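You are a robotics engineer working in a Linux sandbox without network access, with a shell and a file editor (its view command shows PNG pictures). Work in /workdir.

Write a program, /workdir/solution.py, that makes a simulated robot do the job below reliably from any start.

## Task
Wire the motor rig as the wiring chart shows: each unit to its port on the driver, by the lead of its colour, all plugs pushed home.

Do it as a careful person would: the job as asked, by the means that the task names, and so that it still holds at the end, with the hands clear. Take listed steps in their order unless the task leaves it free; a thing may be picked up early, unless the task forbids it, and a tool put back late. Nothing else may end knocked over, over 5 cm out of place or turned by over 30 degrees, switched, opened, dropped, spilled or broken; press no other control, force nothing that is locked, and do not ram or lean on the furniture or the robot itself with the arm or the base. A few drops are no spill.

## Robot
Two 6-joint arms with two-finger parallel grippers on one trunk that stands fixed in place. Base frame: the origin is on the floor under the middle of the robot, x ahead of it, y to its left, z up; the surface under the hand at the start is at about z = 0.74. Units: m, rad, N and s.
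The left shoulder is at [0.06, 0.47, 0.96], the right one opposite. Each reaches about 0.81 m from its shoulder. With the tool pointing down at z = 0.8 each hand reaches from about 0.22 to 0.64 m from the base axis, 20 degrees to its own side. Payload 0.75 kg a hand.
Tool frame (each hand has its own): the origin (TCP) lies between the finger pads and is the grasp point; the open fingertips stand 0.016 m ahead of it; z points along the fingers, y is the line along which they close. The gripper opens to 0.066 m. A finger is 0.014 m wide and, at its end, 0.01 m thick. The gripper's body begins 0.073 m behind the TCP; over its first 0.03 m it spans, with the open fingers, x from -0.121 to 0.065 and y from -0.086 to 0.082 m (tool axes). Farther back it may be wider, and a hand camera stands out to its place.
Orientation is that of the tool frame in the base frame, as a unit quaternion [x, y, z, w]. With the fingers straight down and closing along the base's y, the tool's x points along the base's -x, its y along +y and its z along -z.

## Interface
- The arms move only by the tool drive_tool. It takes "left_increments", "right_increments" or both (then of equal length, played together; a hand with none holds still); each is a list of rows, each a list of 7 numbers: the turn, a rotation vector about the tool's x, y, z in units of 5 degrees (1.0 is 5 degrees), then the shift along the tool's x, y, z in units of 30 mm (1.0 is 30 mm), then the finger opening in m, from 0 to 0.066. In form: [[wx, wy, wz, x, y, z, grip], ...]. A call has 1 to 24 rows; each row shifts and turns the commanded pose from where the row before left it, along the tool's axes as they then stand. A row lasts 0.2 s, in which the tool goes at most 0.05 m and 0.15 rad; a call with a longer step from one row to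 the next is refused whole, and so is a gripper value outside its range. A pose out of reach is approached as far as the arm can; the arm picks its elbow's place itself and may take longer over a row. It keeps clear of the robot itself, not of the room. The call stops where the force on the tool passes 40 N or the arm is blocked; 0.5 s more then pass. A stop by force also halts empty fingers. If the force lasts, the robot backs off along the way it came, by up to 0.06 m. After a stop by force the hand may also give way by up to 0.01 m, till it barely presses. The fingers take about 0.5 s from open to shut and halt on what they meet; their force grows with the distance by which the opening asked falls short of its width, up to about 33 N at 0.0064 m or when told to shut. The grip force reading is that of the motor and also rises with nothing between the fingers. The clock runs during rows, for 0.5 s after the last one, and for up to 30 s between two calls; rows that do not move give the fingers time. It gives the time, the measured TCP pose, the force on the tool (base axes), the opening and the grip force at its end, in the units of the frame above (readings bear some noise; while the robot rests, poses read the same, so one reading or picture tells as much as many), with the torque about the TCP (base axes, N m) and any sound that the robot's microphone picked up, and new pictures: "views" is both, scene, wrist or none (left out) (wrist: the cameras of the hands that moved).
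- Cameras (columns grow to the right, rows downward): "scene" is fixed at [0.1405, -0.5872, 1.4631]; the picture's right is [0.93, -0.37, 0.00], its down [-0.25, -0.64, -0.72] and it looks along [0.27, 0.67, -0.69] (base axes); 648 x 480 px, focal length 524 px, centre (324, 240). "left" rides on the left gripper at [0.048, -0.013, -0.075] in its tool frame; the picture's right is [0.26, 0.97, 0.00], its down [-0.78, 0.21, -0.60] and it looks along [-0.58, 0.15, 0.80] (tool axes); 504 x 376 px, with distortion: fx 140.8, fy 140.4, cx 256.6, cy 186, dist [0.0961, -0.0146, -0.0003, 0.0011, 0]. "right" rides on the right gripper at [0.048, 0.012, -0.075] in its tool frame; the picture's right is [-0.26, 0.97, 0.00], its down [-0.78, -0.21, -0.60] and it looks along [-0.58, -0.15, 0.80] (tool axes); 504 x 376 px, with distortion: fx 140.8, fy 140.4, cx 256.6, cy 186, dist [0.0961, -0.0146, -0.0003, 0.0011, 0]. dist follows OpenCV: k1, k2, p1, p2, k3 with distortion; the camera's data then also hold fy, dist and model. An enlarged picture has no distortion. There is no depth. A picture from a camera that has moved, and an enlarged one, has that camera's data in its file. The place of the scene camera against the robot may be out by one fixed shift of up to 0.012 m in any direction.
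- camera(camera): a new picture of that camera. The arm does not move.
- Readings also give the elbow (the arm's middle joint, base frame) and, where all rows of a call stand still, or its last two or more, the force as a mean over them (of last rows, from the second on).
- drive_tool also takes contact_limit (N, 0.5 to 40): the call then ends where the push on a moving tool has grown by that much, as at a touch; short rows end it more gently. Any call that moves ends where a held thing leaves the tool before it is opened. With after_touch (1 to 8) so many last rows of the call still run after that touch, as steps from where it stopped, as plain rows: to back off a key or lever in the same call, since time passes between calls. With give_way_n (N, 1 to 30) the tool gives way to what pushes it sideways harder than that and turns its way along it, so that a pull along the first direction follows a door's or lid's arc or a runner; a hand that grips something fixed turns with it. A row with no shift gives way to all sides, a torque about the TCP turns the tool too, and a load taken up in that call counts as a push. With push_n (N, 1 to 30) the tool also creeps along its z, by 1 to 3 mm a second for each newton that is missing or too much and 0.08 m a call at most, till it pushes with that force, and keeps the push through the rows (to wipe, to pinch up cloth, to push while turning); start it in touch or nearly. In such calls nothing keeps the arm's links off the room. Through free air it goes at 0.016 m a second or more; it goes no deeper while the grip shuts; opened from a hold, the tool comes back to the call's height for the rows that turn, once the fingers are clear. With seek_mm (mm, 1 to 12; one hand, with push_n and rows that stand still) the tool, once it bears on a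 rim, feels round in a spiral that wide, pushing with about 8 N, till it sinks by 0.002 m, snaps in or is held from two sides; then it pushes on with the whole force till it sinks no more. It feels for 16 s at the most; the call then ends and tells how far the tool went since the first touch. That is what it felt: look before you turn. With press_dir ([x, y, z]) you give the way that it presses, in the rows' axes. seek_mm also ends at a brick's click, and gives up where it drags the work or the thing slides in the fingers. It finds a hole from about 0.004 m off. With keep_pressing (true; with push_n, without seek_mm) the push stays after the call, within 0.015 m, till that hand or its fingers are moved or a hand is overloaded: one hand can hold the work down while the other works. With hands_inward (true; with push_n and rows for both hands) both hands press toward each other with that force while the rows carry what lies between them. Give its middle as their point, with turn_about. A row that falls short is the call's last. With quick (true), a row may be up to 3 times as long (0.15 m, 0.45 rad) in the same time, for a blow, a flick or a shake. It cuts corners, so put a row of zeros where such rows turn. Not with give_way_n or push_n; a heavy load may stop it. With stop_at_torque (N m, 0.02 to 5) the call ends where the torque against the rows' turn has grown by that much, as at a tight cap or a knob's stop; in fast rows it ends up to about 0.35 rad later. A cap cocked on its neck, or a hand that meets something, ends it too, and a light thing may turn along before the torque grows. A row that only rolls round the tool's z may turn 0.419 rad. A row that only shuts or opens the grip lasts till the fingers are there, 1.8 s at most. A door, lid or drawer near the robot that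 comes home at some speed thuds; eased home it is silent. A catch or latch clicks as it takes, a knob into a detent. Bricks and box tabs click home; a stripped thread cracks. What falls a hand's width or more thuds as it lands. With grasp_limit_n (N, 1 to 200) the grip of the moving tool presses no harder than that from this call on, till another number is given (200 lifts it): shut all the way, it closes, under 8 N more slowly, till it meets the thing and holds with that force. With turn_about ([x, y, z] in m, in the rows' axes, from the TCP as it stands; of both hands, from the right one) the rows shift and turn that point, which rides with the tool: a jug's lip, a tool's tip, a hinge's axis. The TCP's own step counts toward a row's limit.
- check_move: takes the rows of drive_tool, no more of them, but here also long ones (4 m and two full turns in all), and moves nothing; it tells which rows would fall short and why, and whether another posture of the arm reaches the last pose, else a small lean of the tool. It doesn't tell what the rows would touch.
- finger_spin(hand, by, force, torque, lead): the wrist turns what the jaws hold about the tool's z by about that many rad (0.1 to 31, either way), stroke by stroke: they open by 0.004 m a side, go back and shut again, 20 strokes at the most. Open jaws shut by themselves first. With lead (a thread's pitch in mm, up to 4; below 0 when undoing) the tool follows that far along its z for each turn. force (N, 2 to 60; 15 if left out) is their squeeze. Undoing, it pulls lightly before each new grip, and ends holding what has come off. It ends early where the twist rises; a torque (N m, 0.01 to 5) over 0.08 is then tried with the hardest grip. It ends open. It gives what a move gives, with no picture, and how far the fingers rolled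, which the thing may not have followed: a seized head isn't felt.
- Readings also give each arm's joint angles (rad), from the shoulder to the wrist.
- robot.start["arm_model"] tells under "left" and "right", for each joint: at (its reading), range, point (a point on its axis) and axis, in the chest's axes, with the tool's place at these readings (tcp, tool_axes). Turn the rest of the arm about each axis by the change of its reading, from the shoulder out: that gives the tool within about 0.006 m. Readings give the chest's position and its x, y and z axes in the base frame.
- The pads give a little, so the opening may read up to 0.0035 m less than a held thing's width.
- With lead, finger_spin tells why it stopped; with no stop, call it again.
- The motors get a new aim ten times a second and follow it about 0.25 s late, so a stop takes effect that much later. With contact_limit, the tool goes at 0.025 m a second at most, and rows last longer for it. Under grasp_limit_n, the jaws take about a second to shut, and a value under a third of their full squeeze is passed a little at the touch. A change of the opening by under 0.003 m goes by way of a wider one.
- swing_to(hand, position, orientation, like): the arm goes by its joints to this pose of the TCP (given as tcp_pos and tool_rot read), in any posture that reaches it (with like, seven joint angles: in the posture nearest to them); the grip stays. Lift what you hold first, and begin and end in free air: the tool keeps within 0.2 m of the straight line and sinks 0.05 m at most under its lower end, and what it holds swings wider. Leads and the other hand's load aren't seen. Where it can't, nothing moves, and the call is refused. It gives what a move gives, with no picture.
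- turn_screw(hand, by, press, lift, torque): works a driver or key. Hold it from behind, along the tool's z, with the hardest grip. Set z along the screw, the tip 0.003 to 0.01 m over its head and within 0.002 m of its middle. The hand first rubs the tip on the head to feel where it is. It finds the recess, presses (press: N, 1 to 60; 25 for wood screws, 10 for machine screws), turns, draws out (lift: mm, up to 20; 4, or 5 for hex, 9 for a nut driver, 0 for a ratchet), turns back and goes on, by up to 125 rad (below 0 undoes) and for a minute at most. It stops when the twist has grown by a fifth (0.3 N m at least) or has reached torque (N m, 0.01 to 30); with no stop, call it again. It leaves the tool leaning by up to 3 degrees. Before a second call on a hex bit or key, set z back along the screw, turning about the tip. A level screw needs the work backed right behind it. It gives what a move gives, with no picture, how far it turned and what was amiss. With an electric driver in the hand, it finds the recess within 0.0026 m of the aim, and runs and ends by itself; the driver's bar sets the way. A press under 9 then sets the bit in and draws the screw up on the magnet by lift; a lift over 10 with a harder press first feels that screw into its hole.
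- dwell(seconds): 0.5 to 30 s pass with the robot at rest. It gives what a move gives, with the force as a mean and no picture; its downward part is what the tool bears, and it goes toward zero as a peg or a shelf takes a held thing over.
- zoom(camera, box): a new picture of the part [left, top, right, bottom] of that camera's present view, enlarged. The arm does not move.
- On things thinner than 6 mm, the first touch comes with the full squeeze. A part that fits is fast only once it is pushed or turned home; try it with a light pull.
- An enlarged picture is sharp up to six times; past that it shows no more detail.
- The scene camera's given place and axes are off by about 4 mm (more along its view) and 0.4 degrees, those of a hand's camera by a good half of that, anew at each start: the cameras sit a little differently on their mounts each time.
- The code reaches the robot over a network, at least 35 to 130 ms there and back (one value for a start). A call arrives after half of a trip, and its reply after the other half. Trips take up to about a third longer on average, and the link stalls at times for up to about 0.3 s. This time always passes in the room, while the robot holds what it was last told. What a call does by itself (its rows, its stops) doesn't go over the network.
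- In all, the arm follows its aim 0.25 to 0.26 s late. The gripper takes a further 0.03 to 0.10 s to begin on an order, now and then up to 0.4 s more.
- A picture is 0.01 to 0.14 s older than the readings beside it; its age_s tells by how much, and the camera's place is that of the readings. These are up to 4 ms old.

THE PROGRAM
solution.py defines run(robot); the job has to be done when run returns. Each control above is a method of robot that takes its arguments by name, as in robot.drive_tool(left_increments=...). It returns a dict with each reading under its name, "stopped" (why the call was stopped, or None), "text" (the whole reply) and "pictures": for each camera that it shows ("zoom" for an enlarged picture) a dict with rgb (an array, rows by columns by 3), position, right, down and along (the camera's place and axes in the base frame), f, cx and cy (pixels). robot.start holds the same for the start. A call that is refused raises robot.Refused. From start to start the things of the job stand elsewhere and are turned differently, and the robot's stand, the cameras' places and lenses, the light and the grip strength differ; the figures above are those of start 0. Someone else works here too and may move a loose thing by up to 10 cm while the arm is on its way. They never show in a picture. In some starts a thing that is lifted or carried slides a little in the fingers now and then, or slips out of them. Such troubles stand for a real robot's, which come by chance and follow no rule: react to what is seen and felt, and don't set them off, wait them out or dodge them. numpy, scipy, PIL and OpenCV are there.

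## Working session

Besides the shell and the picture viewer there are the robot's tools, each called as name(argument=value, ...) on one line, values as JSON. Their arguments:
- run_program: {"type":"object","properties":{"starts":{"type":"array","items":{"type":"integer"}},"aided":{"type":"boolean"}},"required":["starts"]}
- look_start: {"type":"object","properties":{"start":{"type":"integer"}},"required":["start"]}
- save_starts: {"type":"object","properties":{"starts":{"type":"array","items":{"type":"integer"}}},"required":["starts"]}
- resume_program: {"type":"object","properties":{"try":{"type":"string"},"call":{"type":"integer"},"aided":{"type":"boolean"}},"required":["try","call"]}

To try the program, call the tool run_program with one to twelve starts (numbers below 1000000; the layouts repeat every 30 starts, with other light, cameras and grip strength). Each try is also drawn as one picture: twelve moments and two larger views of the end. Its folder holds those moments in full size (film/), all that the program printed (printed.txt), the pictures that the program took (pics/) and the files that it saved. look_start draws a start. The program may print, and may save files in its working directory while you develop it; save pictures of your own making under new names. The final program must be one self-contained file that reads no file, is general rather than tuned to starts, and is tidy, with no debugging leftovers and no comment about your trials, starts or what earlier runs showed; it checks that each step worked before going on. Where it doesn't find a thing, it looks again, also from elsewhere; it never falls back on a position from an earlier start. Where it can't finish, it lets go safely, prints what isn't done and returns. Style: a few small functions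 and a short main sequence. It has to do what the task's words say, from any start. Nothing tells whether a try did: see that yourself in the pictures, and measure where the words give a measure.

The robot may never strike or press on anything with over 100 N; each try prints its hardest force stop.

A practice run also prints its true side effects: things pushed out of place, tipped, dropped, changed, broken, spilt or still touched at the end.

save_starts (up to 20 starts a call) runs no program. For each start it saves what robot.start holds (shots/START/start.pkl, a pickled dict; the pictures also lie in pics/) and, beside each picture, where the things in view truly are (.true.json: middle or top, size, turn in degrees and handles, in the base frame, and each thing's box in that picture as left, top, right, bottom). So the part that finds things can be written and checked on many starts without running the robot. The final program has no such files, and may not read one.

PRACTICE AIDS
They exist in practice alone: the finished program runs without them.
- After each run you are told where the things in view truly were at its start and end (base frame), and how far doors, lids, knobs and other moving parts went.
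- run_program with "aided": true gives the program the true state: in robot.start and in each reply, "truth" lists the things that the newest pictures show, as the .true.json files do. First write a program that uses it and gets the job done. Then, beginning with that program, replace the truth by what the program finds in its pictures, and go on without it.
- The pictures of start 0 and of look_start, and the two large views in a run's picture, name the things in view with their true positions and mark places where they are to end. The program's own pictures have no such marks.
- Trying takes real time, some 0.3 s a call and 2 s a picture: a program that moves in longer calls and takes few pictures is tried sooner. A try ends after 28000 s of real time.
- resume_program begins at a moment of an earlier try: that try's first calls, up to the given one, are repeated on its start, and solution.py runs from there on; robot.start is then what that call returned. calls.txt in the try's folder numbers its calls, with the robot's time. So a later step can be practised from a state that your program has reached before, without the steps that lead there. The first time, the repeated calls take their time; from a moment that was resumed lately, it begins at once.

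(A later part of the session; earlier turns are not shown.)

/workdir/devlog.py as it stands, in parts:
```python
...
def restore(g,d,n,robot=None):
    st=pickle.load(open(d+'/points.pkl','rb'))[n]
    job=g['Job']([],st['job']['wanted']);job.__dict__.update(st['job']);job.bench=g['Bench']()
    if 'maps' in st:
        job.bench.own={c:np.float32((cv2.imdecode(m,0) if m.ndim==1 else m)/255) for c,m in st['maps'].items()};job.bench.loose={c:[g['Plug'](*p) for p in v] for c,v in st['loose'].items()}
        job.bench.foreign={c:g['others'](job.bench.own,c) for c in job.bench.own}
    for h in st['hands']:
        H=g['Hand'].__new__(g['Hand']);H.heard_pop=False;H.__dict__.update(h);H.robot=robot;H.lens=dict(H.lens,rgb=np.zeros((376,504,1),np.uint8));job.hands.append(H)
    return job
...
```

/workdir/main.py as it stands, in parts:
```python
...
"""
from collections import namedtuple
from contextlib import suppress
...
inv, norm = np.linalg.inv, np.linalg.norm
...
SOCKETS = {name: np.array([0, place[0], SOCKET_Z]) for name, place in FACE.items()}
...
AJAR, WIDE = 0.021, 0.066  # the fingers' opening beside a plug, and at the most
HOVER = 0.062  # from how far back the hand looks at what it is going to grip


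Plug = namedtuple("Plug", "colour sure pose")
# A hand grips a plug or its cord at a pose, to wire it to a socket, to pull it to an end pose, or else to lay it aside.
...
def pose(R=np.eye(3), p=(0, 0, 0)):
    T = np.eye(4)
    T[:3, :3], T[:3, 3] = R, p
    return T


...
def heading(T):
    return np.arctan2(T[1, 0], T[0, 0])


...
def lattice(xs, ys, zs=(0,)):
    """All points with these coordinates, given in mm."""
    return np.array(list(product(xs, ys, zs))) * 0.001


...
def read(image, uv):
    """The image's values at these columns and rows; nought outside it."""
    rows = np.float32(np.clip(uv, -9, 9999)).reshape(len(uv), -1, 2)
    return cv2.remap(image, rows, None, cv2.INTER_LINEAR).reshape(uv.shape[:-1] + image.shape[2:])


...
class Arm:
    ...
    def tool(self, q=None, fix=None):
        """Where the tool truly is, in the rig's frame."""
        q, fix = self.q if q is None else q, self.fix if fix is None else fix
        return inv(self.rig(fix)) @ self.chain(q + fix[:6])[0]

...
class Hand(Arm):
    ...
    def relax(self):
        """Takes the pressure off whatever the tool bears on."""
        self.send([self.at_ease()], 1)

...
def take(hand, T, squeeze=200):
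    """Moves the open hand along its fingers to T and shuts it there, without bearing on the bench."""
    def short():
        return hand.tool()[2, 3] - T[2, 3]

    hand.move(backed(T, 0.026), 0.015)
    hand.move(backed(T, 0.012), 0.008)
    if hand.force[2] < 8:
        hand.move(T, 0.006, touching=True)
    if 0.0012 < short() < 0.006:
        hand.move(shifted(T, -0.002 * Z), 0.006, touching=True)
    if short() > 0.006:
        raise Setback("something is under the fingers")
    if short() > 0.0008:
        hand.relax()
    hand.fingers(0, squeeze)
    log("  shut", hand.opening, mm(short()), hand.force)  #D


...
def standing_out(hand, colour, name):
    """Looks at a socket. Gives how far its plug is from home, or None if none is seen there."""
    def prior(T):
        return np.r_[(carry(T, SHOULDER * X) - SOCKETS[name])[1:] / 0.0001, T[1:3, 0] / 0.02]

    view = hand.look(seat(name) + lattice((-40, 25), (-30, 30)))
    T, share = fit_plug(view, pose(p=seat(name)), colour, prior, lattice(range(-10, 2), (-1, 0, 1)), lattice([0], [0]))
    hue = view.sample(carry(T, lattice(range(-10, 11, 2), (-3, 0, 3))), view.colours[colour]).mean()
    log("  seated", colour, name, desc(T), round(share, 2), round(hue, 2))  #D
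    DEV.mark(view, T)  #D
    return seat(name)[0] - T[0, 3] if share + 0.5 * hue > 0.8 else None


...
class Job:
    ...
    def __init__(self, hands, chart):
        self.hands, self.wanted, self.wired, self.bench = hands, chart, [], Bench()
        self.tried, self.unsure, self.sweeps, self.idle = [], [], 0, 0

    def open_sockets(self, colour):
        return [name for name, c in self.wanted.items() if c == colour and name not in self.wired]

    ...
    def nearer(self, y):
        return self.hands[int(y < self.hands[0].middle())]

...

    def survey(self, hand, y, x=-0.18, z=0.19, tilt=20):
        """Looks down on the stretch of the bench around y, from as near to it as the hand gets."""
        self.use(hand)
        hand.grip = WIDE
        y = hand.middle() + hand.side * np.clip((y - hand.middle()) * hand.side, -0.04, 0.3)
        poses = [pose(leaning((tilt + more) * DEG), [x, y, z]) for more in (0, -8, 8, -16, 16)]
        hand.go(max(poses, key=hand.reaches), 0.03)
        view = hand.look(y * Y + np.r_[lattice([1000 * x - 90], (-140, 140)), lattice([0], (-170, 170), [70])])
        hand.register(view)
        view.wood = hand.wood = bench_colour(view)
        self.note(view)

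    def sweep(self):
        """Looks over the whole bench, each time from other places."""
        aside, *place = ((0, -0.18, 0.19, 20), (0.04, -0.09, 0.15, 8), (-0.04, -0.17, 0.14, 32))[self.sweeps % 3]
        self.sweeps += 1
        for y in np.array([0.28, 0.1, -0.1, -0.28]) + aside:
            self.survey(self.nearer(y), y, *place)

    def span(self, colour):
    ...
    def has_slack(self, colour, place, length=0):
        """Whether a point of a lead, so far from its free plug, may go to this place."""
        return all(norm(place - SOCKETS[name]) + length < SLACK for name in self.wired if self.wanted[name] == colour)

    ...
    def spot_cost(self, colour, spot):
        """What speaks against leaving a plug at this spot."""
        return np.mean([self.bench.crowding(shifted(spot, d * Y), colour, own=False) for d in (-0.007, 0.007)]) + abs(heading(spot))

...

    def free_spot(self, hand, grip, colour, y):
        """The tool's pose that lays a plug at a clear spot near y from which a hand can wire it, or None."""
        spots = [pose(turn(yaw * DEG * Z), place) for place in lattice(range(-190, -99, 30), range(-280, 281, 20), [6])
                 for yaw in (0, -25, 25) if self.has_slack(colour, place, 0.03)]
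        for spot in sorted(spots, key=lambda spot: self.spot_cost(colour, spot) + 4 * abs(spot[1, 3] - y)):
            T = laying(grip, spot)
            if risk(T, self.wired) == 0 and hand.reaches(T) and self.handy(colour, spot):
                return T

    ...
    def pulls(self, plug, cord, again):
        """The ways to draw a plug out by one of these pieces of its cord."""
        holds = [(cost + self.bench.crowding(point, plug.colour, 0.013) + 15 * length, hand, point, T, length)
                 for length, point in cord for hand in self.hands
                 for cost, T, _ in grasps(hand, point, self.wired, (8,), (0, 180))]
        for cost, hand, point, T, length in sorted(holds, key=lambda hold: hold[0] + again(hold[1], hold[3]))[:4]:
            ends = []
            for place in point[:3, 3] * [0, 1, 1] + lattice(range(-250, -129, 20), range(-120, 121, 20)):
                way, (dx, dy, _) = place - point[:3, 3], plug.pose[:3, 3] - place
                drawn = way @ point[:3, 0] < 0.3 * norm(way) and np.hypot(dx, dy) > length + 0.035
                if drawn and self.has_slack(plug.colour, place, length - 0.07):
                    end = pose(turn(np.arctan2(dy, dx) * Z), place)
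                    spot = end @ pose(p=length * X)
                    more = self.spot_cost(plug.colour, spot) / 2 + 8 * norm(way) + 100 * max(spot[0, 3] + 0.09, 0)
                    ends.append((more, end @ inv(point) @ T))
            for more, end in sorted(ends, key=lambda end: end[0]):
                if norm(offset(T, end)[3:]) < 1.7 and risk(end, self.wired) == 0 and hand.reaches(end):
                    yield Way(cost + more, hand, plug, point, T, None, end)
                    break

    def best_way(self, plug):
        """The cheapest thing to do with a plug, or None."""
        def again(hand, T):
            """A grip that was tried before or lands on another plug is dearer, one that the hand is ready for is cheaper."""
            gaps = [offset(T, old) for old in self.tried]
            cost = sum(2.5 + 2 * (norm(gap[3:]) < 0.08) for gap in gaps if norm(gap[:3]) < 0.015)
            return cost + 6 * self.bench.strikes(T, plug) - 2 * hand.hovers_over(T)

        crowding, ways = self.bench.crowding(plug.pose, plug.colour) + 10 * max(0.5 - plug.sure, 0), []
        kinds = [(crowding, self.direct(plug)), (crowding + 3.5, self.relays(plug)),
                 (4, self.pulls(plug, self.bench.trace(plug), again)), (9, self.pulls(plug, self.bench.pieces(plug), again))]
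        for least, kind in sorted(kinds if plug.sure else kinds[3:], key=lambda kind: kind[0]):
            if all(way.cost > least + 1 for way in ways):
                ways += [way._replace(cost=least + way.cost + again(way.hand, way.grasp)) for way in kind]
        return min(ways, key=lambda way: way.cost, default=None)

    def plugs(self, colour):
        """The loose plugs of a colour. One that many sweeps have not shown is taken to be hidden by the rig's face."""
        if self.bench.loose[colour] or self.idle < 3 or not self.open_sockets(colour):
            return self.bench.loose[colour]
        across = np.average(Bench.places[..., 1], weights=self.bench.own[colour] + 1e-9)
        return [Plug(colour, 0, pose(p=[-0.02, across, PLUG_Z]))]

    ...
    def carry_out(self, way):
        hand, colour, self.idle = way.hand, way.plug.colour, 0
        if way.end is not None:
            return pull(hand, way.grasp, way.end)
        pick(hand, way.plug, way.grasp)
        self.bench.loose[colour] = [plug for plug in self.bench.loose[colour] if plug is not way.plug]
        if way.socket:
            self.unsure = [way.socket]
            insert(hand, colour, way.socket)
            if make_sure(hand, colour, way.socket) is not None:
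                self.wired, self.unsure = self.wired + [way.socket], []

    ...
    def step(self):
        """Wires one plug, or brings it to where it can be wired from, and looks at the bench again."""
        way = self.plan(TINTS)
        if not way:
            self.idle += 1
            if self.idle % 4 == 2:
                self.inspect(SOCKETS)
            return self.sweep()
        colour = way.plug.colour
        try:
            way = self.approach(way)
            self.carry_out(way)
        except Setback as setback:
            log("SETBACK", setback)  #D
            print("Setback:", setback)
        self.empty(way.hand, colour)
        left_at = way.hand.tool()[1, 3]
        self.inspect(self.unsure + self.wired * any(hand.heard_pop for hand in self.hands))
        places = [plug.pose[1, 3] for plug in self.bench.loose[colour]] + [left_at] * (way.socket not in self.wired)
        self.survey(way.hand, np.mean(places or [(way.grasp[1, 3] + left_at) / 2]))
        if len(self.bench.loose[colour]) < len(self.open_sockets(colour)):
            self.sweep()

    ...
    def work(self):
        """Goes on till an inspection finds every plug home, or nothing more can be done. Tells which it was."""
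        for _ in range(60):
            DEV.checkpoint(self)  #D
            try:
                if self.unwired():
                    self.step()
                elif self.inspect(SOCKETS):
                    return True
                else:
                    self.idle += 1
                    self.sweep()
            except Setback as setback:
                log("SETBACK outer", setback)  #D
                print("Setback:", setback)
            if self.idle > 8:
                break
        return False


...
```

```bash
cd /workdir && cat > p1.py <<'E'
s=open('main.py').read()
def rep(a,b):
    global s
    assert s.count(a)==1,(s.count(a),a)
    s=s.replace(a,b)
rep("from collections import namedtuple","from collections import Counter, namedtuple")
rep('''HOVER = 0.062  # from how far back the hand looks at what it is going to grip
''','''HOVER = 0.062  # from how far back the hand looks at what it is going to grip
# the tool's X, Z and tilt in degrees for looks at the bench: all over, at its near edge, from above, and under the plugs
OUTLOOKS = (-0.18, 0.19, 20), (-0.2, 0.19, 2), (-0.09, 0.15, 8), (-0.17, 0.14, 32)
''')
rep('''    if 0.0012 < short() < 0.006:
''','''    if 0.0012 < short() < 0.006 and hand.force[2] < 10:
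''')
rep('''    if short() > 0.0008:
        hand.relax()''','''    if short() > 0.0008 or hand.force[2] > 4:
        hand.relax()''')
rep("if share + 0.5 * hue > 0.8 else None","if share + 0.5 * hue > 0.8 or hue > 0.7 else None")
rep('''        self.tried, self.unsure, self.sweeps, self.idle = [], [], 0, 0
''','''        self.tried, self.efforts, self.unsure, self.sweeps, self.idle = [], Counter(), [], 0, 0
''')
rep('''    def survey(self, hand, y, x=-0.18, z=0.19, tilt=20):''','''    def survey(self, hand, y, x, z, tilt):''')
rep("lattice([1000 * x - 90], (-140, 140))","lattice([1000 * x - 130 + 2 * tilt], (-140, 140))")
rep('''        aside, *place = ((0, -0.18, 0.19, 20), (0.04, -0.09, 0.15, 8), (-0.04, -0.17, 0.14, 32))[self.sweeps % 3]
        self.sweeps += 1
        for y in np.array([0.28, 0.1, -0.1, -0.28]) + aside:
            self.survey(self.nearer(y), y, *place)
''','''        for y in np.array([0.28, 0.1, -0.1, -0.28]) + (0, 0.04, -0.04)[self.sweeps % 3]:
            self.survey(self.nearer(y), y, *OUTLOOKS[self.sweeps % 4])
        self.sweeps += 1
''')
rep('''    def free_spot(self, hand, grip, colour, y):
        """The tool's pose that lays a plug at a clear spot near y from which a hand can wire it, or None."""
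''','''    def free_spot(self, hand, grip, colour, y):
        """The tool's pose that lays a plug at a clear spot from which a hand can wire it, or None.
        A lead's first plug stays near y, its second goes towards its socket."""
        names = self.open_sockets(colour)
        y = SOCKETS[names[0]][1] if len(names) == 1 else y
''')
rep('''                if drawn and self.has_slack(plug.colour, place, length - 0.07):
''','''                if drawn and abs(place[1]) < 0.305 and self.has_slack(plug.colour, place, length - 0.07):
''')
rep('''                    more = self.spot_cost(plug.colour, spot) / 2 + 8 * norm(way) + 100 * max(spot[0, 3] + 0.09, 0)
                    ends.append((more, end @ inv(point) @ T))
''','''                    # the plug should come clear of the rig and face it, and the lead keep away from the bench's ends
                    excess = np.maximum([spot[0, 3] + 0.09, abs(heading(spot)) - 0.6, abs(place[1]) - 0.26], 0)
                    more = self.spot_cost(plug.colour, spot) / 2 + 8 * norm(way) + excess @ [100, 2, 20]
                    ends.append((more, end @ inv(point) @ T))
''')
rep('''    def best_way(self, plug):
        """The cheapest thing to do with a plug, or None."""
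''','''    def kind(self, way):
        """What ways have in common that would only repeat each other."""
        return *self.open_sockets(way.plug.colour), way.hand.name, way.socket is None, way.end is None

    def best_way(self, plug):
        """The cheapest thing to do with a plug, or None. Each kind of way grows dearer as it is repeated."""
''')
rep('''        for least, kind in sorted(kinds if plug.sure else kinds[3:], key=lambda kind: kind[0]):
            if all(way.cost > least + 1 for way in ways):
                ways += [way._replace(cost=least + way.cost + again(way.hand, way.grasp)) for way in kind]
''','''        for least, found in sorted(kinds if plug.sure else kinds[3:], key=lambda kind: kind[0]):
            if all(way.cost > least + 1 for way in ways):
                ways += [way._replace(cost=least + way.cost + again(way.hand, way.grasp) + 0.7 * self.efforts[self.kind(way)])
                         for way in found]
''')
rep("self.idle < 3 or","self.idle < 5 or")
rep("if self.idle > 8:","if self.idle > 10:")
rep('''        hand, colour, self.idle = way.hand, way.plug.colour, 0
''','''        hand, colour, self.idle = way.hand, way.plug.colour, 0
        self.efforts[self.kind(way)] += 1
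''')
rep('''        left_at = way.hand.tool()[1, 3]
''','''        left_at = way.hand.tool()[:2, 3]
''')
rep('''        places = [plug.pose[1, 3] for plug in self.bench.loose[colour]] + [left_at] * (way.socket not in self.wired)
        self.survey(way.hand, np.mean(places or [(way.grasp[1, 3] + left_at) / 2]))
''','''        places = [plug.pose[1, 3] for plug in self.bench.loose[colour]] + [left_at[1]] * (way.socket not in self.wired)
        for outlook in OUTLOOKS[:1 + (left_at[0] < -0.21)]:
            self.survey(way.hand, np.mean(places or [(way.grasp[1, 3] + left_at[1]) / 2]), *outlook)
''')
open('main.py','w').write(s)
E
python3 p1.py && python3 build.py && cat build.py && python3 -c "
import main,numpy as np
print((0,1,2)[:1+(np.float64(-0.3)<-0.21)])" && sed -i "s/job=g\['Job'\](\[\],st\['job'\]\['wanted'\])/job=g['Job']([],st['job']['wanted'])/" devlog.py && python3 t_pl.py 020_start15:639:0 020_start15:699:0 020_start16:425:0 020_start15:390:0 | cut -c1-330
```

```text
import sys
s=open('/workdir/main.py').read()
if len(sys.argv)>1 and sys.argv[1]=='final':
    s=''.join(l for l in s.splitlines(True) if not l.rstrip().endswith('#D')).replace('#F ','')
else:
    s=s.replace('from devlog import',"import sys; sys.path.insert(0,'/workdir')\nfrom devlog import")
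open('/workdir/solution.py','w').write(s)
(0, 1)
020_start15:639:0 1.6   known o(-160,-190,4|0.96) o(-179,-204,-21|0.76) PLAN 8.8 r orange (-160,-190,4) s0.96 c2.6 t8 -> pull(-212,-193,-171)(-209,-115,124)
020_start15:699:0 3.6   known o(-211,-271,115|0.90) o(-193,-281,89|0.81) PLAN 14.7 r orange (-193,-281,89) s0.81 c6.9 t19 -> 5
020_start16:425:0 0.2   known o(-78,-258,26|0.83) o(-59,-297,26|0.82) y(-191,-88,47|0.72) b(-128,287,-14|0.44) b(-131,322,10|0.41) PLAN 7.3 r yellow (-191,-88,49) s0.72 c3.2 t8 -> pull(-218,-120,37)(-231,-160,61)
020_start15:390:0 1.3   known o(-214,-221,4|0.83) o(-211,-265,4|0.37) y(-184,-12,60|0.90) b(-191,244,-22|0.60) b(-174,284,-23|0.52) PLAN 5.0 r yellow (-184,-12,60) s0.90 c0.8 t12 -> relay(-185,-14,60)
```

run_program(starts=[22,23,24,25,27,28,29,56,45,44])

```text
start 22: the program ran to its end; ended at 1005 s after 740 calls; force stops 0; side effects: none; picture: runs/021_start22/film.png
truly, at the start (base frame, m): red lead middle [0.262, 0.164, 0.743]; red plug middle [0.371, 0.14, 0.746], turned -114.0 degrees; red plug middle [0.353, 0.099, 0.746], turned -114.0 degrees; yellow lead middle [0.276, -0.052, 0.743]; yellow plug middle [0.386, -0.046, 0.746], turned -98.0 degrees; yellow plug middle [0.381, -0.089, 0.746], turned -100.0 degrees; blue lead middle [0.336, 0.303, 0.743]; blue plug middle [0.435, 0.254, 0.746], turned -128.0 degrees; blue plug middle [0.408, 0.219, 0.746], turned -128.0 degrees; orange lead middle [0.361, -0.274, 0.743]; orange plug middle [0.469, -0.302, 0.746], turned -116.0 degrees; orange plug middle [0.449, -0.342, 0.746], turned -116.0 degrees; white lead middle [0.353, -0.048, 0.743]; white plug middle [0.448, 0.012, 0.746], turned -69.0 degrees; white plug middle [0.461, -0.032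, 0.746], turned -67.0 degrees; green lead middle [0.365, -0.133, 0.743]
truly, at the end (base frame, m): red lead middle [0.414, 0.175, 0.765]; red plug middle [0.506, 0.28, 0.785], turned -90.0 degrees; red plug middle [0.506, 0.07, 0.785], turned -90.0 degrees; yellow lead middle [0.438, 0.071, 0.784]; yellow plug middle [0.505, -0.011, 0.784], turned 94.0 degrees; yellow plug middle [0.506, 0.21, 0.785], turned 90.0 degrees; blue lead middle [0.406, 0.089, 0.771]; blue plug middle [0.506, 0.03, 0.785], turned -90.0 degrees; blue plug middle [0.506, 0.14, 0.785], turned 94.0 degrees; orange lead middle [0.41, -0.16, 0.761]; orange plug middle [0.506, -0.09, 0.785], turned -90.0 degrees; orange plug middle [0.506, -0.2, 0.785], turned -90.0 degrees; white lead middle [0.441, -0.125, 0.775]; white plug middle [0.506, -0.05, 0.785], turned -90.0 degrees; white plug middle [0.506, -0.27, 0.785], turned -90.0 degrees; green lead middle [0.428, -0.216, 0.778]
Setback: the yellow plug is not to be had where it was seen
Setback: the yellow plug does not go into socket 3
Setback: the right arm was stopped
Setback: the orange plug is not to be had where it was seen
Setback: the right arm was stopped
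Setback: the orange plug is not seen in the fingers
All twelve plugs are home.
real 1249 setbacks 6

start 23: the program ran to its end; ended at 907 s after 665 calls; force stops 0; side effects: none; picture: runs/021_start23/film.png
truly, at the start (base frame, m): red lead middle [0.237, 0.032, 0.742]; red plug middle [0.348, 0.024, 0.746], turned -106.0 degrees; red plug middle [0.336, -0.019, 0.746], turned -106.0 degrees; yellow lead middle [0.317, -0.203, 0.744]; yellow plug middle [0.424, -0.192, 0.746], turned -89.0 degrees; yellow plug middle [0.425, -0.236, 0.746], turned -89.0 degrees; blue lead middle [0.347, 0.188, 0.743]; blue plug middle [0.456, 0.166, 0.746], turned -113.0 degrees; blue plug middle [0.439, 0.126, 0.746], turned -113.0 degrees; orange lead middle [0.246, -0.425, 0.743]; orange plug middle [0.338, -0.363, 0.746], turned -68.0 degrees; orange plug middle [0.355, -0.404, 0.746], turned -68.0 degrees; white lead middle [0.369, -0.181, 0.743]; white plug middle [0.457, -0.114, 0.746], turned -64.0 degrees; white plug middle [0.476, -0.154, 0.746], turned -66.0 degrees; green lead middle [0.25, -0.301, 0.743]
truly, at the end (base frame, m): red lead middle [0.413, 0.074, 0.765]; red plug middle [0.506, 0.18, 0.785], turned -90.0 degrees; red plug middle [0.506, -0.03, 0.785], turned -90.0 degrees; yellow lead middle [0.432, -0.02, 0.773]; yellow plug middle [0.506, 0.11, 0.785], turned 90.0 degrees; yellow plug middle [0.506, -0.11, 0.785], turned 91.0 degrees; blue lead middle [0.411, -0.015, 0.764]; blue plug middle [0.506, -0.07, 0.785], turned -90.0 degrees; blue plug middle [0.506, 0.04, 0.785], turned -90.0 degrees; orange lead middle [0.406, -0.248, 0.771]; orange plug middle [0.506, -0.3, 0.785], turned 89.0 degrees; orange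 plug middle [0.506, -0.19, 0.785], turned -90.0 degrees; white lead middle [0.436, -0.224, 0.775]; white plug middle [0.506, -0.15, 0.785], turned -91.0 degrees; white plug middle [0.505, -0.369, 0.785], turned -94.0 degrees; green lead middle [0.414, -0.336, 0.764]
All twelve plugs are home.
real 1096 setbacks 0

start 24: the program ran to its end; ended at 880 s after 622 calls; force stops 0; side effects: none; picture: runs/021_start24/film.png
truly, at the start (base frame, m): red lead middle [0.291, 0.1, 0.743]; red plug middle [0.389, 0.154, 0.746], turned -73.0 degrees; red plug middle [0.402, 0.112, 0.746], turned -73.0 degrees; yellow lead middle [0.295, -0.068, 0.743]; yellow plug middle [0.405, -0.088, 0.746], turned -111.0 degrees; yellow plug middle [0.389, -0.128, 0.746], turned -111.0 degrees; blue lead middle [0.334, 0.207, 0.743]; blue plug middle [0.44, 0.242, 0.746], turned -83.0 degrees; blue plug middle [0.445, 0.199, 0.746], turned -83.0 degrees; orange lead middle [0.322, -0.279, 0.743]; orange plug middle [0.429, -0.307, 0.746], turned -116.0 degrees; orange plug middle [0.41, -0.346, 0.746], turned -116.0 degrees; white lead middle [0.286, 0.014, 0.743]; white plug middle [0.397, 0.015, 0.746], turned -101.0 degrees; white plug middle [0.388, -0.028, 0.746], turned -101.0 degrees; green lead middle [0.293, -0.142, 0.743]
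truly, at the end (base frame, m): red lead middle [0.415, 0.169, 0.761]; red plug middle [0.506, 0.28, 0.785], turned -89.0 degrees; red plug middle [0.506, 0.07, 0.785], turned -90.0 degrees; yellow lead middle [0.417, 0.096, 0.762]; yellow plug middle [0.505, 0.209, 0.785], turned -86.0 degrees; yellow plug middle [0.505, -0.009, 0.785], turned -92.0 degrees; blue lead middle [0.402, 0.084, 0.764]; blue plug middle [0.506, 0.14, 0.785], turned -90.0 degrees; blue plug middle [0.506, 0.03, 0.785], turned -90.0 degrees; orange lead middle [0.402, -0.145, 0.764]; orange plug middle [0.506, -0.09, 0.785], turned -90.0 degrees; orange plug middle [0.506, -0.2, 0.785], turned -90.0 degrees; white lead middle [0.416, -0.16, 0.764]; white plug middle [0.506, -0.05, 0.785], turned -90.0 degrees; white plug middle [0.506, -0.27, 0.785], turned -91.0 degrees; green lead middle [0.414, -0.233, 0.767]
Setback: the left arm was stopped
All twelve plugs are home.
real 1038 setbacks 1

start 25: the program ran to its end; ended at 732 s after 574 calls; force stops 0; side effects: none; picture: runs/021_start25/film.png
truly, at the start (base frame, m): red lead middle [0.238, 0.114, 0.742]; red plug middle [0.349, 0.122, 0.746], turned -97.0 degrees; red plug middle [0.343, 0.079, 0.746], turned -97.0 degrees; yellow lead middle [0.301, -0.037, 0.743]; yellow plug middle [0.412, -0.032, 0.746], turned -99.0 degrees; yellow plug middle [0.406, -0.075, 0.746], turned -99.0 degrees; blue lead middle [0.353, 0.166, 0.743]; blue plug middle [0.461, 0.139, 0.746], turned -115.0 degrees; blue plug middle [0.442, 0.1, 0.746], turned -115.0 degrees; orange lead middle [0.271, -0.263, 0.743]; orange plug middle [0.379, -0.287, 0.746], turned -114.0 degrees; orange plug middle [0.361, -0.328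, 0.746], turned -114.0 degrees; white lead middle [0.333, 0.027, 0.743]; white plug middle [0.442, 0.045, 0.746], turned -92.0 degrees; white plug middle [0.441, 0.001, 0.746], turned -92.0 degrees; green lead middle [0.316, -0.161, 0.743]
truly, at the end (base frame, m): red lead middle [0.413, 0.175, 0.767]; red plug middle [0.506, 0.28, 0.785], turned -90.0 degrees; red plug middle [0.506, 0.07, 0.785], turned -90.0 degrees; yellow lead middle [0.415, 0.1, 0.769]; yellow plug middle [0.506, 0.21, 0.785], turned -90.0 degrees; yellow plug middle [0.506, -0.01, 0.785], turned -90.0 degrees; blue lead middle [0.402, 0.085, 0.763]; blue plug middle [0.506, 0.14, 0.785], turned -90.0 degrees; blue plug middle [0.506, 0.03, 0.785], turned -90.0 degrees; orange lead middle [0.407, -0.147, 0.771]; orange plug middle [0.506, -0.2, 0.785], turned -94.0 degrees; orange plug middle [0.506, -0.09, 0.785], turned -90.0 degrees; white lead middle [0.417, -0.16, 0.763]; white plug middle [0.506, -0.05, 0.785], turned -90.0 degrees; white plug middle [0.506, -0.27, 0.785], turned -90.0 degrees; green lead middle [0.414, -0.233, 0.762]
Setback: the right arm was stopped
All twelve plugs are home.
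real 920 setbacks 1

start 27: the program ran to its end; ended at 991 s after 769 calls; force stops 0; side effects: none; picture: runs/021_start27/film.png
truly, at the start (base frame, m): red lead middle [0.27, 0.227, 0.743]; red plug middle [0.381, 0.217, 0.746], turned -106.0 degrees; red plug middle [0.368, 0.175, 0.746], turned -106.0 degrees; yellow lead middle [0.31, -0.106, 0.743]; yellow plug middle [0.403, -0.045, 0.746], turned -68.0 degrees; yellow plug middle [0.419, -0.086, 0.746], turned -68.0 degrees; blue lead middle [0.258, 0.295, 0.743]; blue plug middle [0.366, 0.318, 0.746], turned -89.0 degrees; blue plug middle [0.367, 0.274, 0.746], turned -89.0 degrees; orange lead middle [0.33, -0.243, 0.745]; orange plug middle [0.438, -0.263, 0.746], turned -109.0 degrees; orange plug middle [0.424, -0.303, 0.746], turned -118.0 degrees; white lead middle [0.289, 0.018, 0.743]; white plug middle [0.383, 0.077, 0.746], turned -69.0 degrees; white plug middle [0.398, 0.035, 0.746], turned -69.0 degrees; green lead middle [0.346, -0.256, 0.743]
truly, at the end (base frame, m): red lead middle [0.415, 0.225, 0.761]; red plug middle [0.506, 0.33, 0.785], turned -90.0 degrees; red plug middle [0.506, 0.12, 0.785], turned -90.0 degrees; yellow lead middle [0.449, 0.114, 0.769]; yellow plug middle [0.506, 0.259, 0.785], turned -88.0 degrees; yellow plug middle [0.506, 0.04, 0.785], turned -90.0 degrees; blue lead middle [0.41, 0.139, 0.763]; blue plug middle [0.505, 0.081, 0.784], turned -92.0 degrees; blue plug middle [0.506, 0.19, 0.785], turned -90.0 degrees; orange lead middle [0.426, -0.059, 0.766]; orange plug middle [0.506, -0.04, 0.785], turned -90.0 degrees; orange plug middle [0.506, -0.15, 0.785], turned -90.0 degrees; white lead middle [0.448, -0.071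, 0.764]; white plug middle [0.506, 0.0, 0.785], turned -90.0 degrees; white plug middle [0.505, -0.219, 0.784], turned -93.0 degrees; green lead middle [0.415, -0.184, 0.764]
Setback: the left arm was stopped
Setback: the left arm was stopped
Setback: the orange plug does not go into socket 5
All twelve plugs are home.
real 1285 setbacks 3

start 28: the program ran to its end; ended at 1050 s after 781 calls; force stops 0; side effects: none; picture: runs/021_start28/film.png
truly, at the start (base frame, m): red lead middle [0.276, 0.06, 0.743]; red plug middle [0.38, 0.098, 0.746], turned -81.0 degrees; red plug middle [0.387, 0.054, 0.746], turned -81.0 degrees; yellow lead middle [0.3, -0.138, 0.743]; yellow plug middle [0.412, -0.137, 0.746], turned -97.0 degrees; yellow plug middle [0.403, -0.18, 0.746], turned -107.0 degrees; blue lead middle [0.306, 0.209, 0.743]; blue plug middle [0.413, 0.237, 0.746], turned -87.0 degrees; blue plug middle [0.415, 0.193, 0.746], turned -87.0 degrees; orange lead middle [0.224, -0.365, 0.742]; orange plug middle [0.318, -0.306, 0.746], turned -70.0 degrees; orange plug middle [0.334, -0.347, 0.746], turned -70.0 degrees; white lead middle [0.31, -0.062, 0.743]; white plug middle [0.418, -0.033, 0.746], turned -85.0 degrees; white plug middle [0.418, -0.076, 0.746], turned -91.0 degrees; green lead middle [0.344, -0.228, 0.743]
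truly, at the end (base frame, m): red lead middle [0.413, 0.127, 0.767]; red plug middle [0.506, 0.23, 0.785], turned -90.0 degrees; red plug middle [0.506, 0.02, 0.785], turned -90.0 degrees; yellow lead middle [0.488, 0.086, 0.787]; yellow plug middle [0.505, -0.059, 0.785], turned -93.0 degrees; yellow plug middle [0.506, 0.16, 0.785], turned -90.0 degrees; blue lead middle [0.426, 0.018, 0.766]; blue plug middle [0.506, 0.09, 0.785], turned -91.0 degrees; blue plug middle [0.506, -0.019, 0.785], turned -92.0 degrees; orange lead middle [0.402, -0.195, 0.765]; orange plug middle [0.506, -0.14, 0.785], turned -90.0 degrees; orange plug middle [0.506, -0.25, 0.785], turned -90.0 degrees; white lead middle [0.416, -0.21, 0.763]; white plug middle [0.506, -0.1, 0.785], turned -90.0 degrees; white plug middle [0.506, -0.32, 0.784], turned -90.0 degrees; green lead middle [0.415, -0.285, 0.764]
Setback: the blue plug is not to be had where it was seen
Setback: the left arm was stopped
Setback: the left arm was stopped
Setback: the left arm was stopped
All twelve plugs are home.
real 1230 setbacks 4

start 29: the program ran to its end; ended at 1274 s after 894 calls; force stops 0; side effects: none; picture: runs/021_start29/film.png
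truly, at the start (base frame, m): red lead middle [0.305, 0.146, 0.743]; red plug middle [0.411, 0.149, 0.746], turned -104.0 degrees; red plug middle [0.411, 0.101, 0.746], turned -106.0 degrees; yellow lead middle [0.316, -0.035, 0.743]; yellow plug middle [0.425, -0.056, 0.746], turned -112.0 degrees; yellow plug middle [0.408, -0.096, 0.746], turned -112.0 degrees; blue lead middle [0.364, 0.175, 0.743]; blue plug middle [0.456, 0.237, 0.746], turned -72.0 degrees; blue plug middle [0.473, 0.195, 0.746], turned -66.0 degrees; orange lead middle [0.259, -0.348, 0.743]; orange plug middle [0.357, -0.296, 0.746], turned -73.0 degrees; orange plug middle [0.369, -0.338, 0.746], turned -73.0 degrees; white lead middle [0.365, 0.067, 0.743]; white plug middle [0.475, 0.079, 0.746], turned -95.0 degrees; white plug middle [0.471, 0.035, 0.746], turned -95.0 degrees; green lead middle [0.276, -0.118, 0.743]
truly, at the end (base frame, m): red lead middle [0.43, 0.176, 0.776]; red plug middle [0.506, 0.07, 0.785], turned -90.0 degrees; red plug middle [0.506, 0.28, 0.785], turned 90.0 degrees; yellow lead middle [0.422, 0.089, 0.759]; yellow plug middle [0.506, 0.21, 0.785], turned -89.0 degrees; yellow plug middle [0.506, -0.01, 0.785], turned -90.0 degrees; blue lead middle [0.41, 0.098, 0.77]; blue plug middle [0.506, 0.03, 0.785], turned -90.0 degrees; blue plug middle [0.506, 0.14, 0.785], turned 90.0 degrees; orange lead middle [0.402, -0.144, 0.765]; orange plug middle [0.506, -0.09, 0.785], turned -90.0 degrees; orange plug middle [0.506, -0.2, 0.785], turned -90.0 degrees; white lead middle [0.46, -0.185, 0.827]; white plug middle [0.506, -0.05, 0.785], turned -90.0 degrees; green lead middle [0.415, -0.235, 0.764]; green plug middle [0.506, -0.13, 0.785], turned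 -90.0 degrees
Setback: the right arm was stopped
Setback: the white plug is not to be had where it was seen
Setback: the white plug is not to be had where it was seen
Setback: the white plug is not to be had where it was seen
Setback: the white plug is not to be had where it was seen
Setback: the left arm was stopped
Setback: the red plug is not to be had where it was seen
All twelve plugs are home.
real 1458 setbacks 7

start 56: the program ran to its end; ended at 755 s after 598 calls; force stops 0; side effects: none; picture: runs/021_start56/film.png
truly, at the start (base frame, m): red lead middle [0.269, 0.196, 0.743]; red plug middle [0.377, 0.224, 0.746], turned -88.0 degrees; red plug middle [0.379, 0.18, 0.746], turned -88.0 degrees; yellow lead middle [0.247, -0.043, 0.743]; yellow plug middle [0.357, -0.033, 0.746], turned -96.0 degrees; yellow plug middle [0.353, -0.076, 0.746], turned -96.0 degrees; blue lead middle [0.192, 0.24, 0.742]; blue plug middle [0.277, 0.311, 0.746], turned -61.0 degrees; blue plug middle [0.298, 0.273, 0.746], turned -62.0 degrees; orange lead middle [0.272, -0.192, 0.743]; orange plug middle [0.379, -0.224, 0.746], turned -118.0 degrees; orange plug middle [0.358, -0.262, 0.746], turned -118.0 degrees; white lead middle [0.294, 0.048, 0.743]; white plug middle [0.371, 0.128, 0.746], turned -55.0 degrees; white plug middle [0.396, 0.091, 0.746], turned -55.0 degrees; green lead middle [0.27, -0.113, 0.743]
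truly, at the end (base frame, m): red lead middle [0.363, 0.224, 0.763]; red plug middle [0.456, 0.33, 0.785], turned -90.0 degrees; red plug middle [0.456, 0.12, 0.785], turned -90.0 degrees; yellow lead middle [0.364, 0.149, 0.766]; yellow plug middle [0.456, 0.26, 0.785], turned -89.0 degrees; yellow plug middle [0.456, 0.04, 0.785], turned -90.0 degrees; blue lead middle [0.352, 0.134, 0.764]; blue plug middle [0.456, 0.19, 0.785], turned -90.0 degrees; blue plug middle [0.456, 0.08, 0.785], turned -90.0 degrees; orange lead middle [0.361, -0.095, 0.765]; orange plug middle [0.456, -0.15, 0.785], turned -90.0 degrees; orange plug middle [0.456, -0.04, 0.785], turned -90.0 degrees; white lead middle [0.389, -0.145, 0.773]; white plug middle [0.456, 0.0, 0.785], turned -89.0 degrees; white plug middle [0.456, -0.22, 0.785], turned -90.0 degrees; green lead middle [0.366, -0.177, 0.765]
All twelve plugs are home.
real 1001 setbacks 0

start 45: the program ran to its end; ended at 819 s after 610 calls; force stops 0; side effects: none; picture: runs/021_start45/film.png
truly, at the start (base frame, m): red lead middle [0.278, 0.107, 0.743]; red plug middle [0.377, 0.163, 0.746], turned -71.0 degrees; red plug middle [0.387, 0.12, 0.746], turned -74.0 degrees; yellow lead middle [0.246, -0.108, 0.744]; yellow plug middle [0.346, -0.06, 0.746], turned -74.0 degrees; yellow plug middle [0.355, -0.101, 0.746], turned -77.0 degrees; blue lead middle [0.187, 0.275, 0.742]; blue plug middle [0.296, 0.252, 0.746], turned -113.0 degrees; blue plug middle [0.278, 0.212, 0.746], turned -113.0 degrees; orange lead middle [0.149, -0.282, 0.739]; orange plug middle [0.256, -0.252, 0.746], turned -86.0 degrees; orange plug middle [0.259, -0.296, 0.746], turned -86.0 degrees; white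 lead middle [0.248, 0.023, 0.743]; white plug middle [0.348, 0.042, 0.746], turned -93.0 degrees; white plug middle [0.362, -0.004, 0.746], turned -100.0 degrees; green lead middle [0.263, -0.161, 0.744]
truly, at the end (base frame, m): red lead middle [0.364, 0.175, 0.764]; red plug middle [0.456, 0.28, 0.785], turned -89.0 degrees; red plug middle [0.456, 0.07, 0.785], turned -90.0 degrees; yellow lead middle [0.403, 0.064, 0.78]; yellow plug middle [0.456, -0.01, 0.785], turned -90.0 degrees; yellow plug middle [0.456, 0.21, 0.785], turned -89.0 degrees; blue lead middle [0.36, 0.086, 0.767]; blue plug middle [0.456, 0.03, 0.785], turned -90.0 degrees; blue plug middle [0.456, 0.14, 0.785], turned -90.0 degrees; orange lead middle [0.352, -0.143, 0.765]; orange plug middle [0.456, -0.09, 0.785], turned -90.0 degrees; orange plug middle [0.456, -0.2, 0.785], turned -91.0 degrees; white lead middle [0.373, -0.144, 0.769]; white plug middle [0.456, -0.05, 0.785], turned -90.0 degrees; white plug middle [0.456, -0.27, 0.785], turned -90.0 degrees; green lead middle [0.385, -0.217, 0.763]
All twelve plugs are home.
real 1023 setbacks 0

start 44: the program ran to its end; ended at 887 s after 673 calls; force stops 0; side effects: none; picture: runs/021_start44/film.png
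truly, at the start (base frame, m): red lead middle [0.361, 0.105, 0.744]; red plug middle [0.459, 0.146, 0.746], turned -86.0 degrees; red plug middle [0.476, 0.104, 0.746], turned -79.0 degrees; yellow lead middle [0.31, -0.051, 0.743]; yellow plug middle [0.417, -0.083, 0.746], turned -118.0 degrees; yellow plug middle [0.396, -0.122, 0.746], turned -118.0 degrees; blue lead middle [0.35, 0.216, 0.743]; blue plug middle [0.448, 0.268, 0.746], turned -74.0 degrees; blue plug middle [0.461, 0.226, 0.746], turned -74.0 degrees; orange lead middle [0.351, -0.362, 0.743]; orange plug middle [0.432, -0.287, 0.746], turned -59.0 degrees; orange plug middle [0.455, -0.324, 0.746], turned -59.0 degrees; white lead middle [0.332, 0.069, 0.743]; white plug middle [0.44, 0.046, 0.746], turned -109.0 degrees; white plug middle [0.422, 0.006, 0.746], turned -114.0 degrees; green lead middle [0.252, -0.211, 0.743]
truly, at the end (base frame, m): red lead middle [0.42, 0.174, 0.77]; red plug middle [0.506, 0.28, 0.785], turned 91.0 degrees; red plug middle [0.506, 0.07, 0.785], turned 89.0 degrees; yellow lead middle [0.433, 0.132, 0.767]; yellow plug middle [0.506, 0.21, 0.785], turned -90.0 degrees; yellow plug middle [0.506, -0.009, 0.785], turned -92.0 degrees; blue lead middle [0.406, 0.089, 0.77]; blue plug middle [0.506, 0.03, 0.785], turned -90.0 degrees; blue plug middle [0.506, 0.14, 0.785], turned 89.0 degrees; orange lead middle [0.402, -0.145, 0.764]; orange plug middle [0.506, -0.09, 0.785], turned -90.0 degrees; orange plug middle [0.506, -0.2, 0.785], turned -90.0 degrees; white lead middle [0.419, -0.154, 0.76]; white plug middle [0.506, -0.05, 0.785], turned -90.0 degrees; white plug middle [0.506, -0.27, 0.785], turned -90.0 degrees; green lead middle [0.415, -0.235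, 0.769]
All twelve plugs are home.
real 1109 setbacks 0
```

```bash
cd /workdir && cp main.py main_021.py && python3 sm.py 021 | cut -c1-240 | grep -E '!|###'; ls runs/021_start29 runs/021_start29/film
```

```text
##### 021_start22 ['call 740 real 1249 cpu 198 MB 199']  0.5134 -0.039 wired 12
99 5.3 r yellow (-87,-47,46) s0.80 c4.8 t25 -> 3 | 9.7 r yellow (-86,-49,57) s0.91 c10.1 t8 -> pull(-177,-145,23)(-251,-266,53) | 1.2 r yellow (-85,-50,57) s0.68 c0.0 t25 -> 3 !the yellow plug is not to be had where it was seen
113 10.6 r yellow (-85,-49,57) s0.80 c7.6 t19 -> 3 !the yellow plug does not go into socket 3 lay [-160.0, -40.0, 9.6] yaw -6.7 !S3:-20.1/0.44/0
346 11.4 r yellow (-55,-166,-17) s0.78 c10.0 t8 -> pull(-141,-52,127)(-149,68,112) ! the held thing left the tool; the commanded  !the right arm was stopped
522 0.3 r orange (-64,-317,-56) s0.73 c0.0 t31 -> WRIST | 12.5 r orange (-61,-317,-55) s0.71 c12.8 t8 -> pull(-104,-255,-51)(-211,-216,-34) | none !the orange plug is not to be had where it was seen
532 1.3 r orange (-64,-316,-56) s0.69 c1.0 t31 -> WRIST | 12.6 r orange (-61,-317,-55) s0.70 c12.5 t8 -> pull(-87,-280,-57)(-171,-260,-27) ! the force on the tool changed by as much as  !the right arm was stopped
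546 7.8 r orange (-65,-314,-58) s0.94 c9.5 t31 -> WRIST !the orange plug is not seen in the fingers lay [-100.0, -180.0, 7.0] yaw 0.0 !SWRIST:-17.8/0.42/0
640SSSSSS !S4:-16.2/0.67/1SSSS !SGRIP:-17.1/0.86/1S !SLAMP:-16.8/0.99/1S
##### 021_start23 ['call 665 real 1096 cpu 164 MB 205']  0.5128 -0.126 wired 12
##### 021_start24 ['call 622 real 1038 cpu 155 MB 201']  0.525  -0.036 wired 12
446 11.6 l blue (-29,312,42) s0.38 c9.5 t8 -> pull(-119,226,41)(-171,126,53) ! the force on the tool changed by as much as  !the left arm was stopped
553 !SBATTERY:-14.9/0.99/1SSSSSSSSSSSS
##### 021_start25 ['call 574 real 920 cpu 137 MB 201']  0.5101 -0.040 wired 12
280 6.7 r orange (-149,-250,-82) s0.85 c6.7 t25 -> WRIST | 4.9 r orange (-149,-251,-80) s0.96 c5.7 t8 -> pull(-157,-207,-80)(-231,-228,-16) ! the force on the tool changed by as much as  !the right arm was stopped
506SSSSSSSS !S6:-15.0/0.99/1SSSS
##### 021_start27 ['call 769 real 1285 cpu 170 MB 204'] 0.5223 0.0247  wired 12
361 5.6 l yellow (-79,-72,-87) s0.89 c7.2 t8 -> pull(-102,18,-49)(-231,18,-31) ! the held thing left the tool; the commanded  !the left arm was stopped
377 -0.4 l yellow (-73,-69,-78) s0.98 c0.0 t31 -> BASE !pop L !SBASE:-16.1/0.83/0.93SSSSSS !S5:-17.0/0.31/0S !SWRIST:-17.7/0.36/0SS
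609 6.5 l orange (-119,147,114) s0.81 c6.0 t8 -> pull(-113,83,109)(-211,-17,61) ! the force on the tool changed by as much as  !the left arm was stopped
626 5.3 r orange (-147,89,123) s0.92 c4.5 t31 -> 5 !the orange plug does not go into socket 5 lay [-190.0, -60.0, 13.0] yaw 1.2 !S5:-19.0/0.44/0
684SSSSSS !S4:-15.8/0.57/1 !S4:-14.9/0.6/1SSSSSS
##### 021_start28 ['call 781 real 1230 cpu 176 MB 199']  0.5203 -0.083 wired 12
334 1.2 l blue (-106,317,4) s0.97 c0.7 t25 -> ELBOW L !SELBOW:-16.9/0.99/1 !SELBOW:-16.9/0.99/1S
413 9.4 l blue (-93,265,20) s0.38 c5.8 t31 -> 2 | 9.3 l blue (-96,264,34) s0.55 c11.5 t8 -> pull(-179,176,45)(-191,96,61) | 11.2 r blue (-96,264,34) s0.54 c11.5 t8 -> pull(-183,145,69)(-130,65,80) !the blue plug is not to be had where it wa
428 10.6 l blue (-97,265,36) s0.48 c10.1 t8 -> pull(-176,175,70)(-191,95,61) ! the force on the tool changed by as much as  !the left arm was stopped
444 12.7 l blue (-102,275,34) s0.43 c9.6 t31 -> 2 | 11.3 l blue (-100,275,33) s0.63 c10.4 t8 -> pull(-137,249,40)(-191,270,3) ! the force on the tool changed by as much as  !the left arm was stopped
458 6.3 l blue (-108,291,65) s0.71 c7.8 t8 -> pull(-130,229,78)(-251,250,16) ! the force on the tool changed by as much as  !the left arm was stopped !pop
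472 0.5 l blue (-120,287,76) s0.86 c0.1 t31 -> 2 L-0.9,3.0 LS !SBATTERY:-15.3/0.99/1SSS !S1:-16.9/0.49/0.23SSSSSS
##### 021_start29 ['call 894 real 1458 cpu 270 MB 199']  0.5195 -0.026 wired 12
104 0.5 r white (-48,66,-5) s0.65 c0.0 t31 -> GRIP ! the held thing left the tool; the commanded  !the right arm was stopped !SGRIP:-15.8/0.58/0
182 3.5 r white (-20,-392,127) s0.29 c0.0 t25 -> GRIP | none !the white plug is not to be had where it was seen
343 9.3 l white (-13,-14,-59) s0.34 c10.7 t8 -> pull(-82,38,-26)(-191,-3,-4) | none !the white plug is not to be had where it was seen
350 11.3 l white (-109,30,-47) s0.31 c5.6 t8 -> pull(-163,55,-60)(-231,34,-2) | none !the white plug is not to be had where it was seen
369 11.9 r white (-4,-428,-124) s0.30 c5.3 t25 -> relay(-6,-431,56) | none !the white plug is not to be had where it was seen
462 10.6 l white (-20,-22,-37) s0.31 c5.6 t8 -> pull(-111,51,-57)(-211,10,-10) ! the force on the tool changed by as much as  !the left arm was stopped
663 6.1 l red (-249,40,74) s0.75 c5.3 t19 -> 1 | none !the red plug is not to be had where it was seen
690 noneS !SBASE:-17.9/0.99/1SS !S1:-18.6/0.52/0SSS !S4:-16.5/0.64/0.99SSSSSS
##### 021_start44 ['call 673 real 1109 cpu 158 MB 199']  0.5228 -0.026 wired 12
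84 -1.0 l yellow (-104,-53,-28) s0.73 c0.0 t31 -> BASE !thud LS
195 -0.2 l red (-92,160,18) s0.98 c0.3 t25 -> BATTERY !pop L2.4,-0.8 LSSSS !S3:-17.2/0.46/0SS
604SSSSSSSSSS !SGRIP:-15.1/0.84/1SS
##### 021_start45 ['call 610 real 1023 cpu 151 MB 201']  0.4712 -0.028 wired 12
##### 021_start56 ['call 598 real 1001 cpu 140 MB 199'] 0.4722 0.0281  wired 12
256 -1.5 r green (-96,-174,-10) s0.87 c0.3 t25 -> LAMP !pop LSSSSS !S4:-15.2/0.41/0.96 !S4:-12.7/0.43/0.89SSS
runs/021_start29:
calls.txt
film
film.png
log.txt
moves.pkl
pics
points.pkl
printed.txt
solution.py
views.pkl

runs/021_start29/film:
00_0s.png
01_43s.png
02_92s.png
03_153s.png
04_219s.png
05_309s.png
06_425s.png
07_594s.png
08_771s.png
09_953s.png
10_1115s.png
11_1274s.png
```

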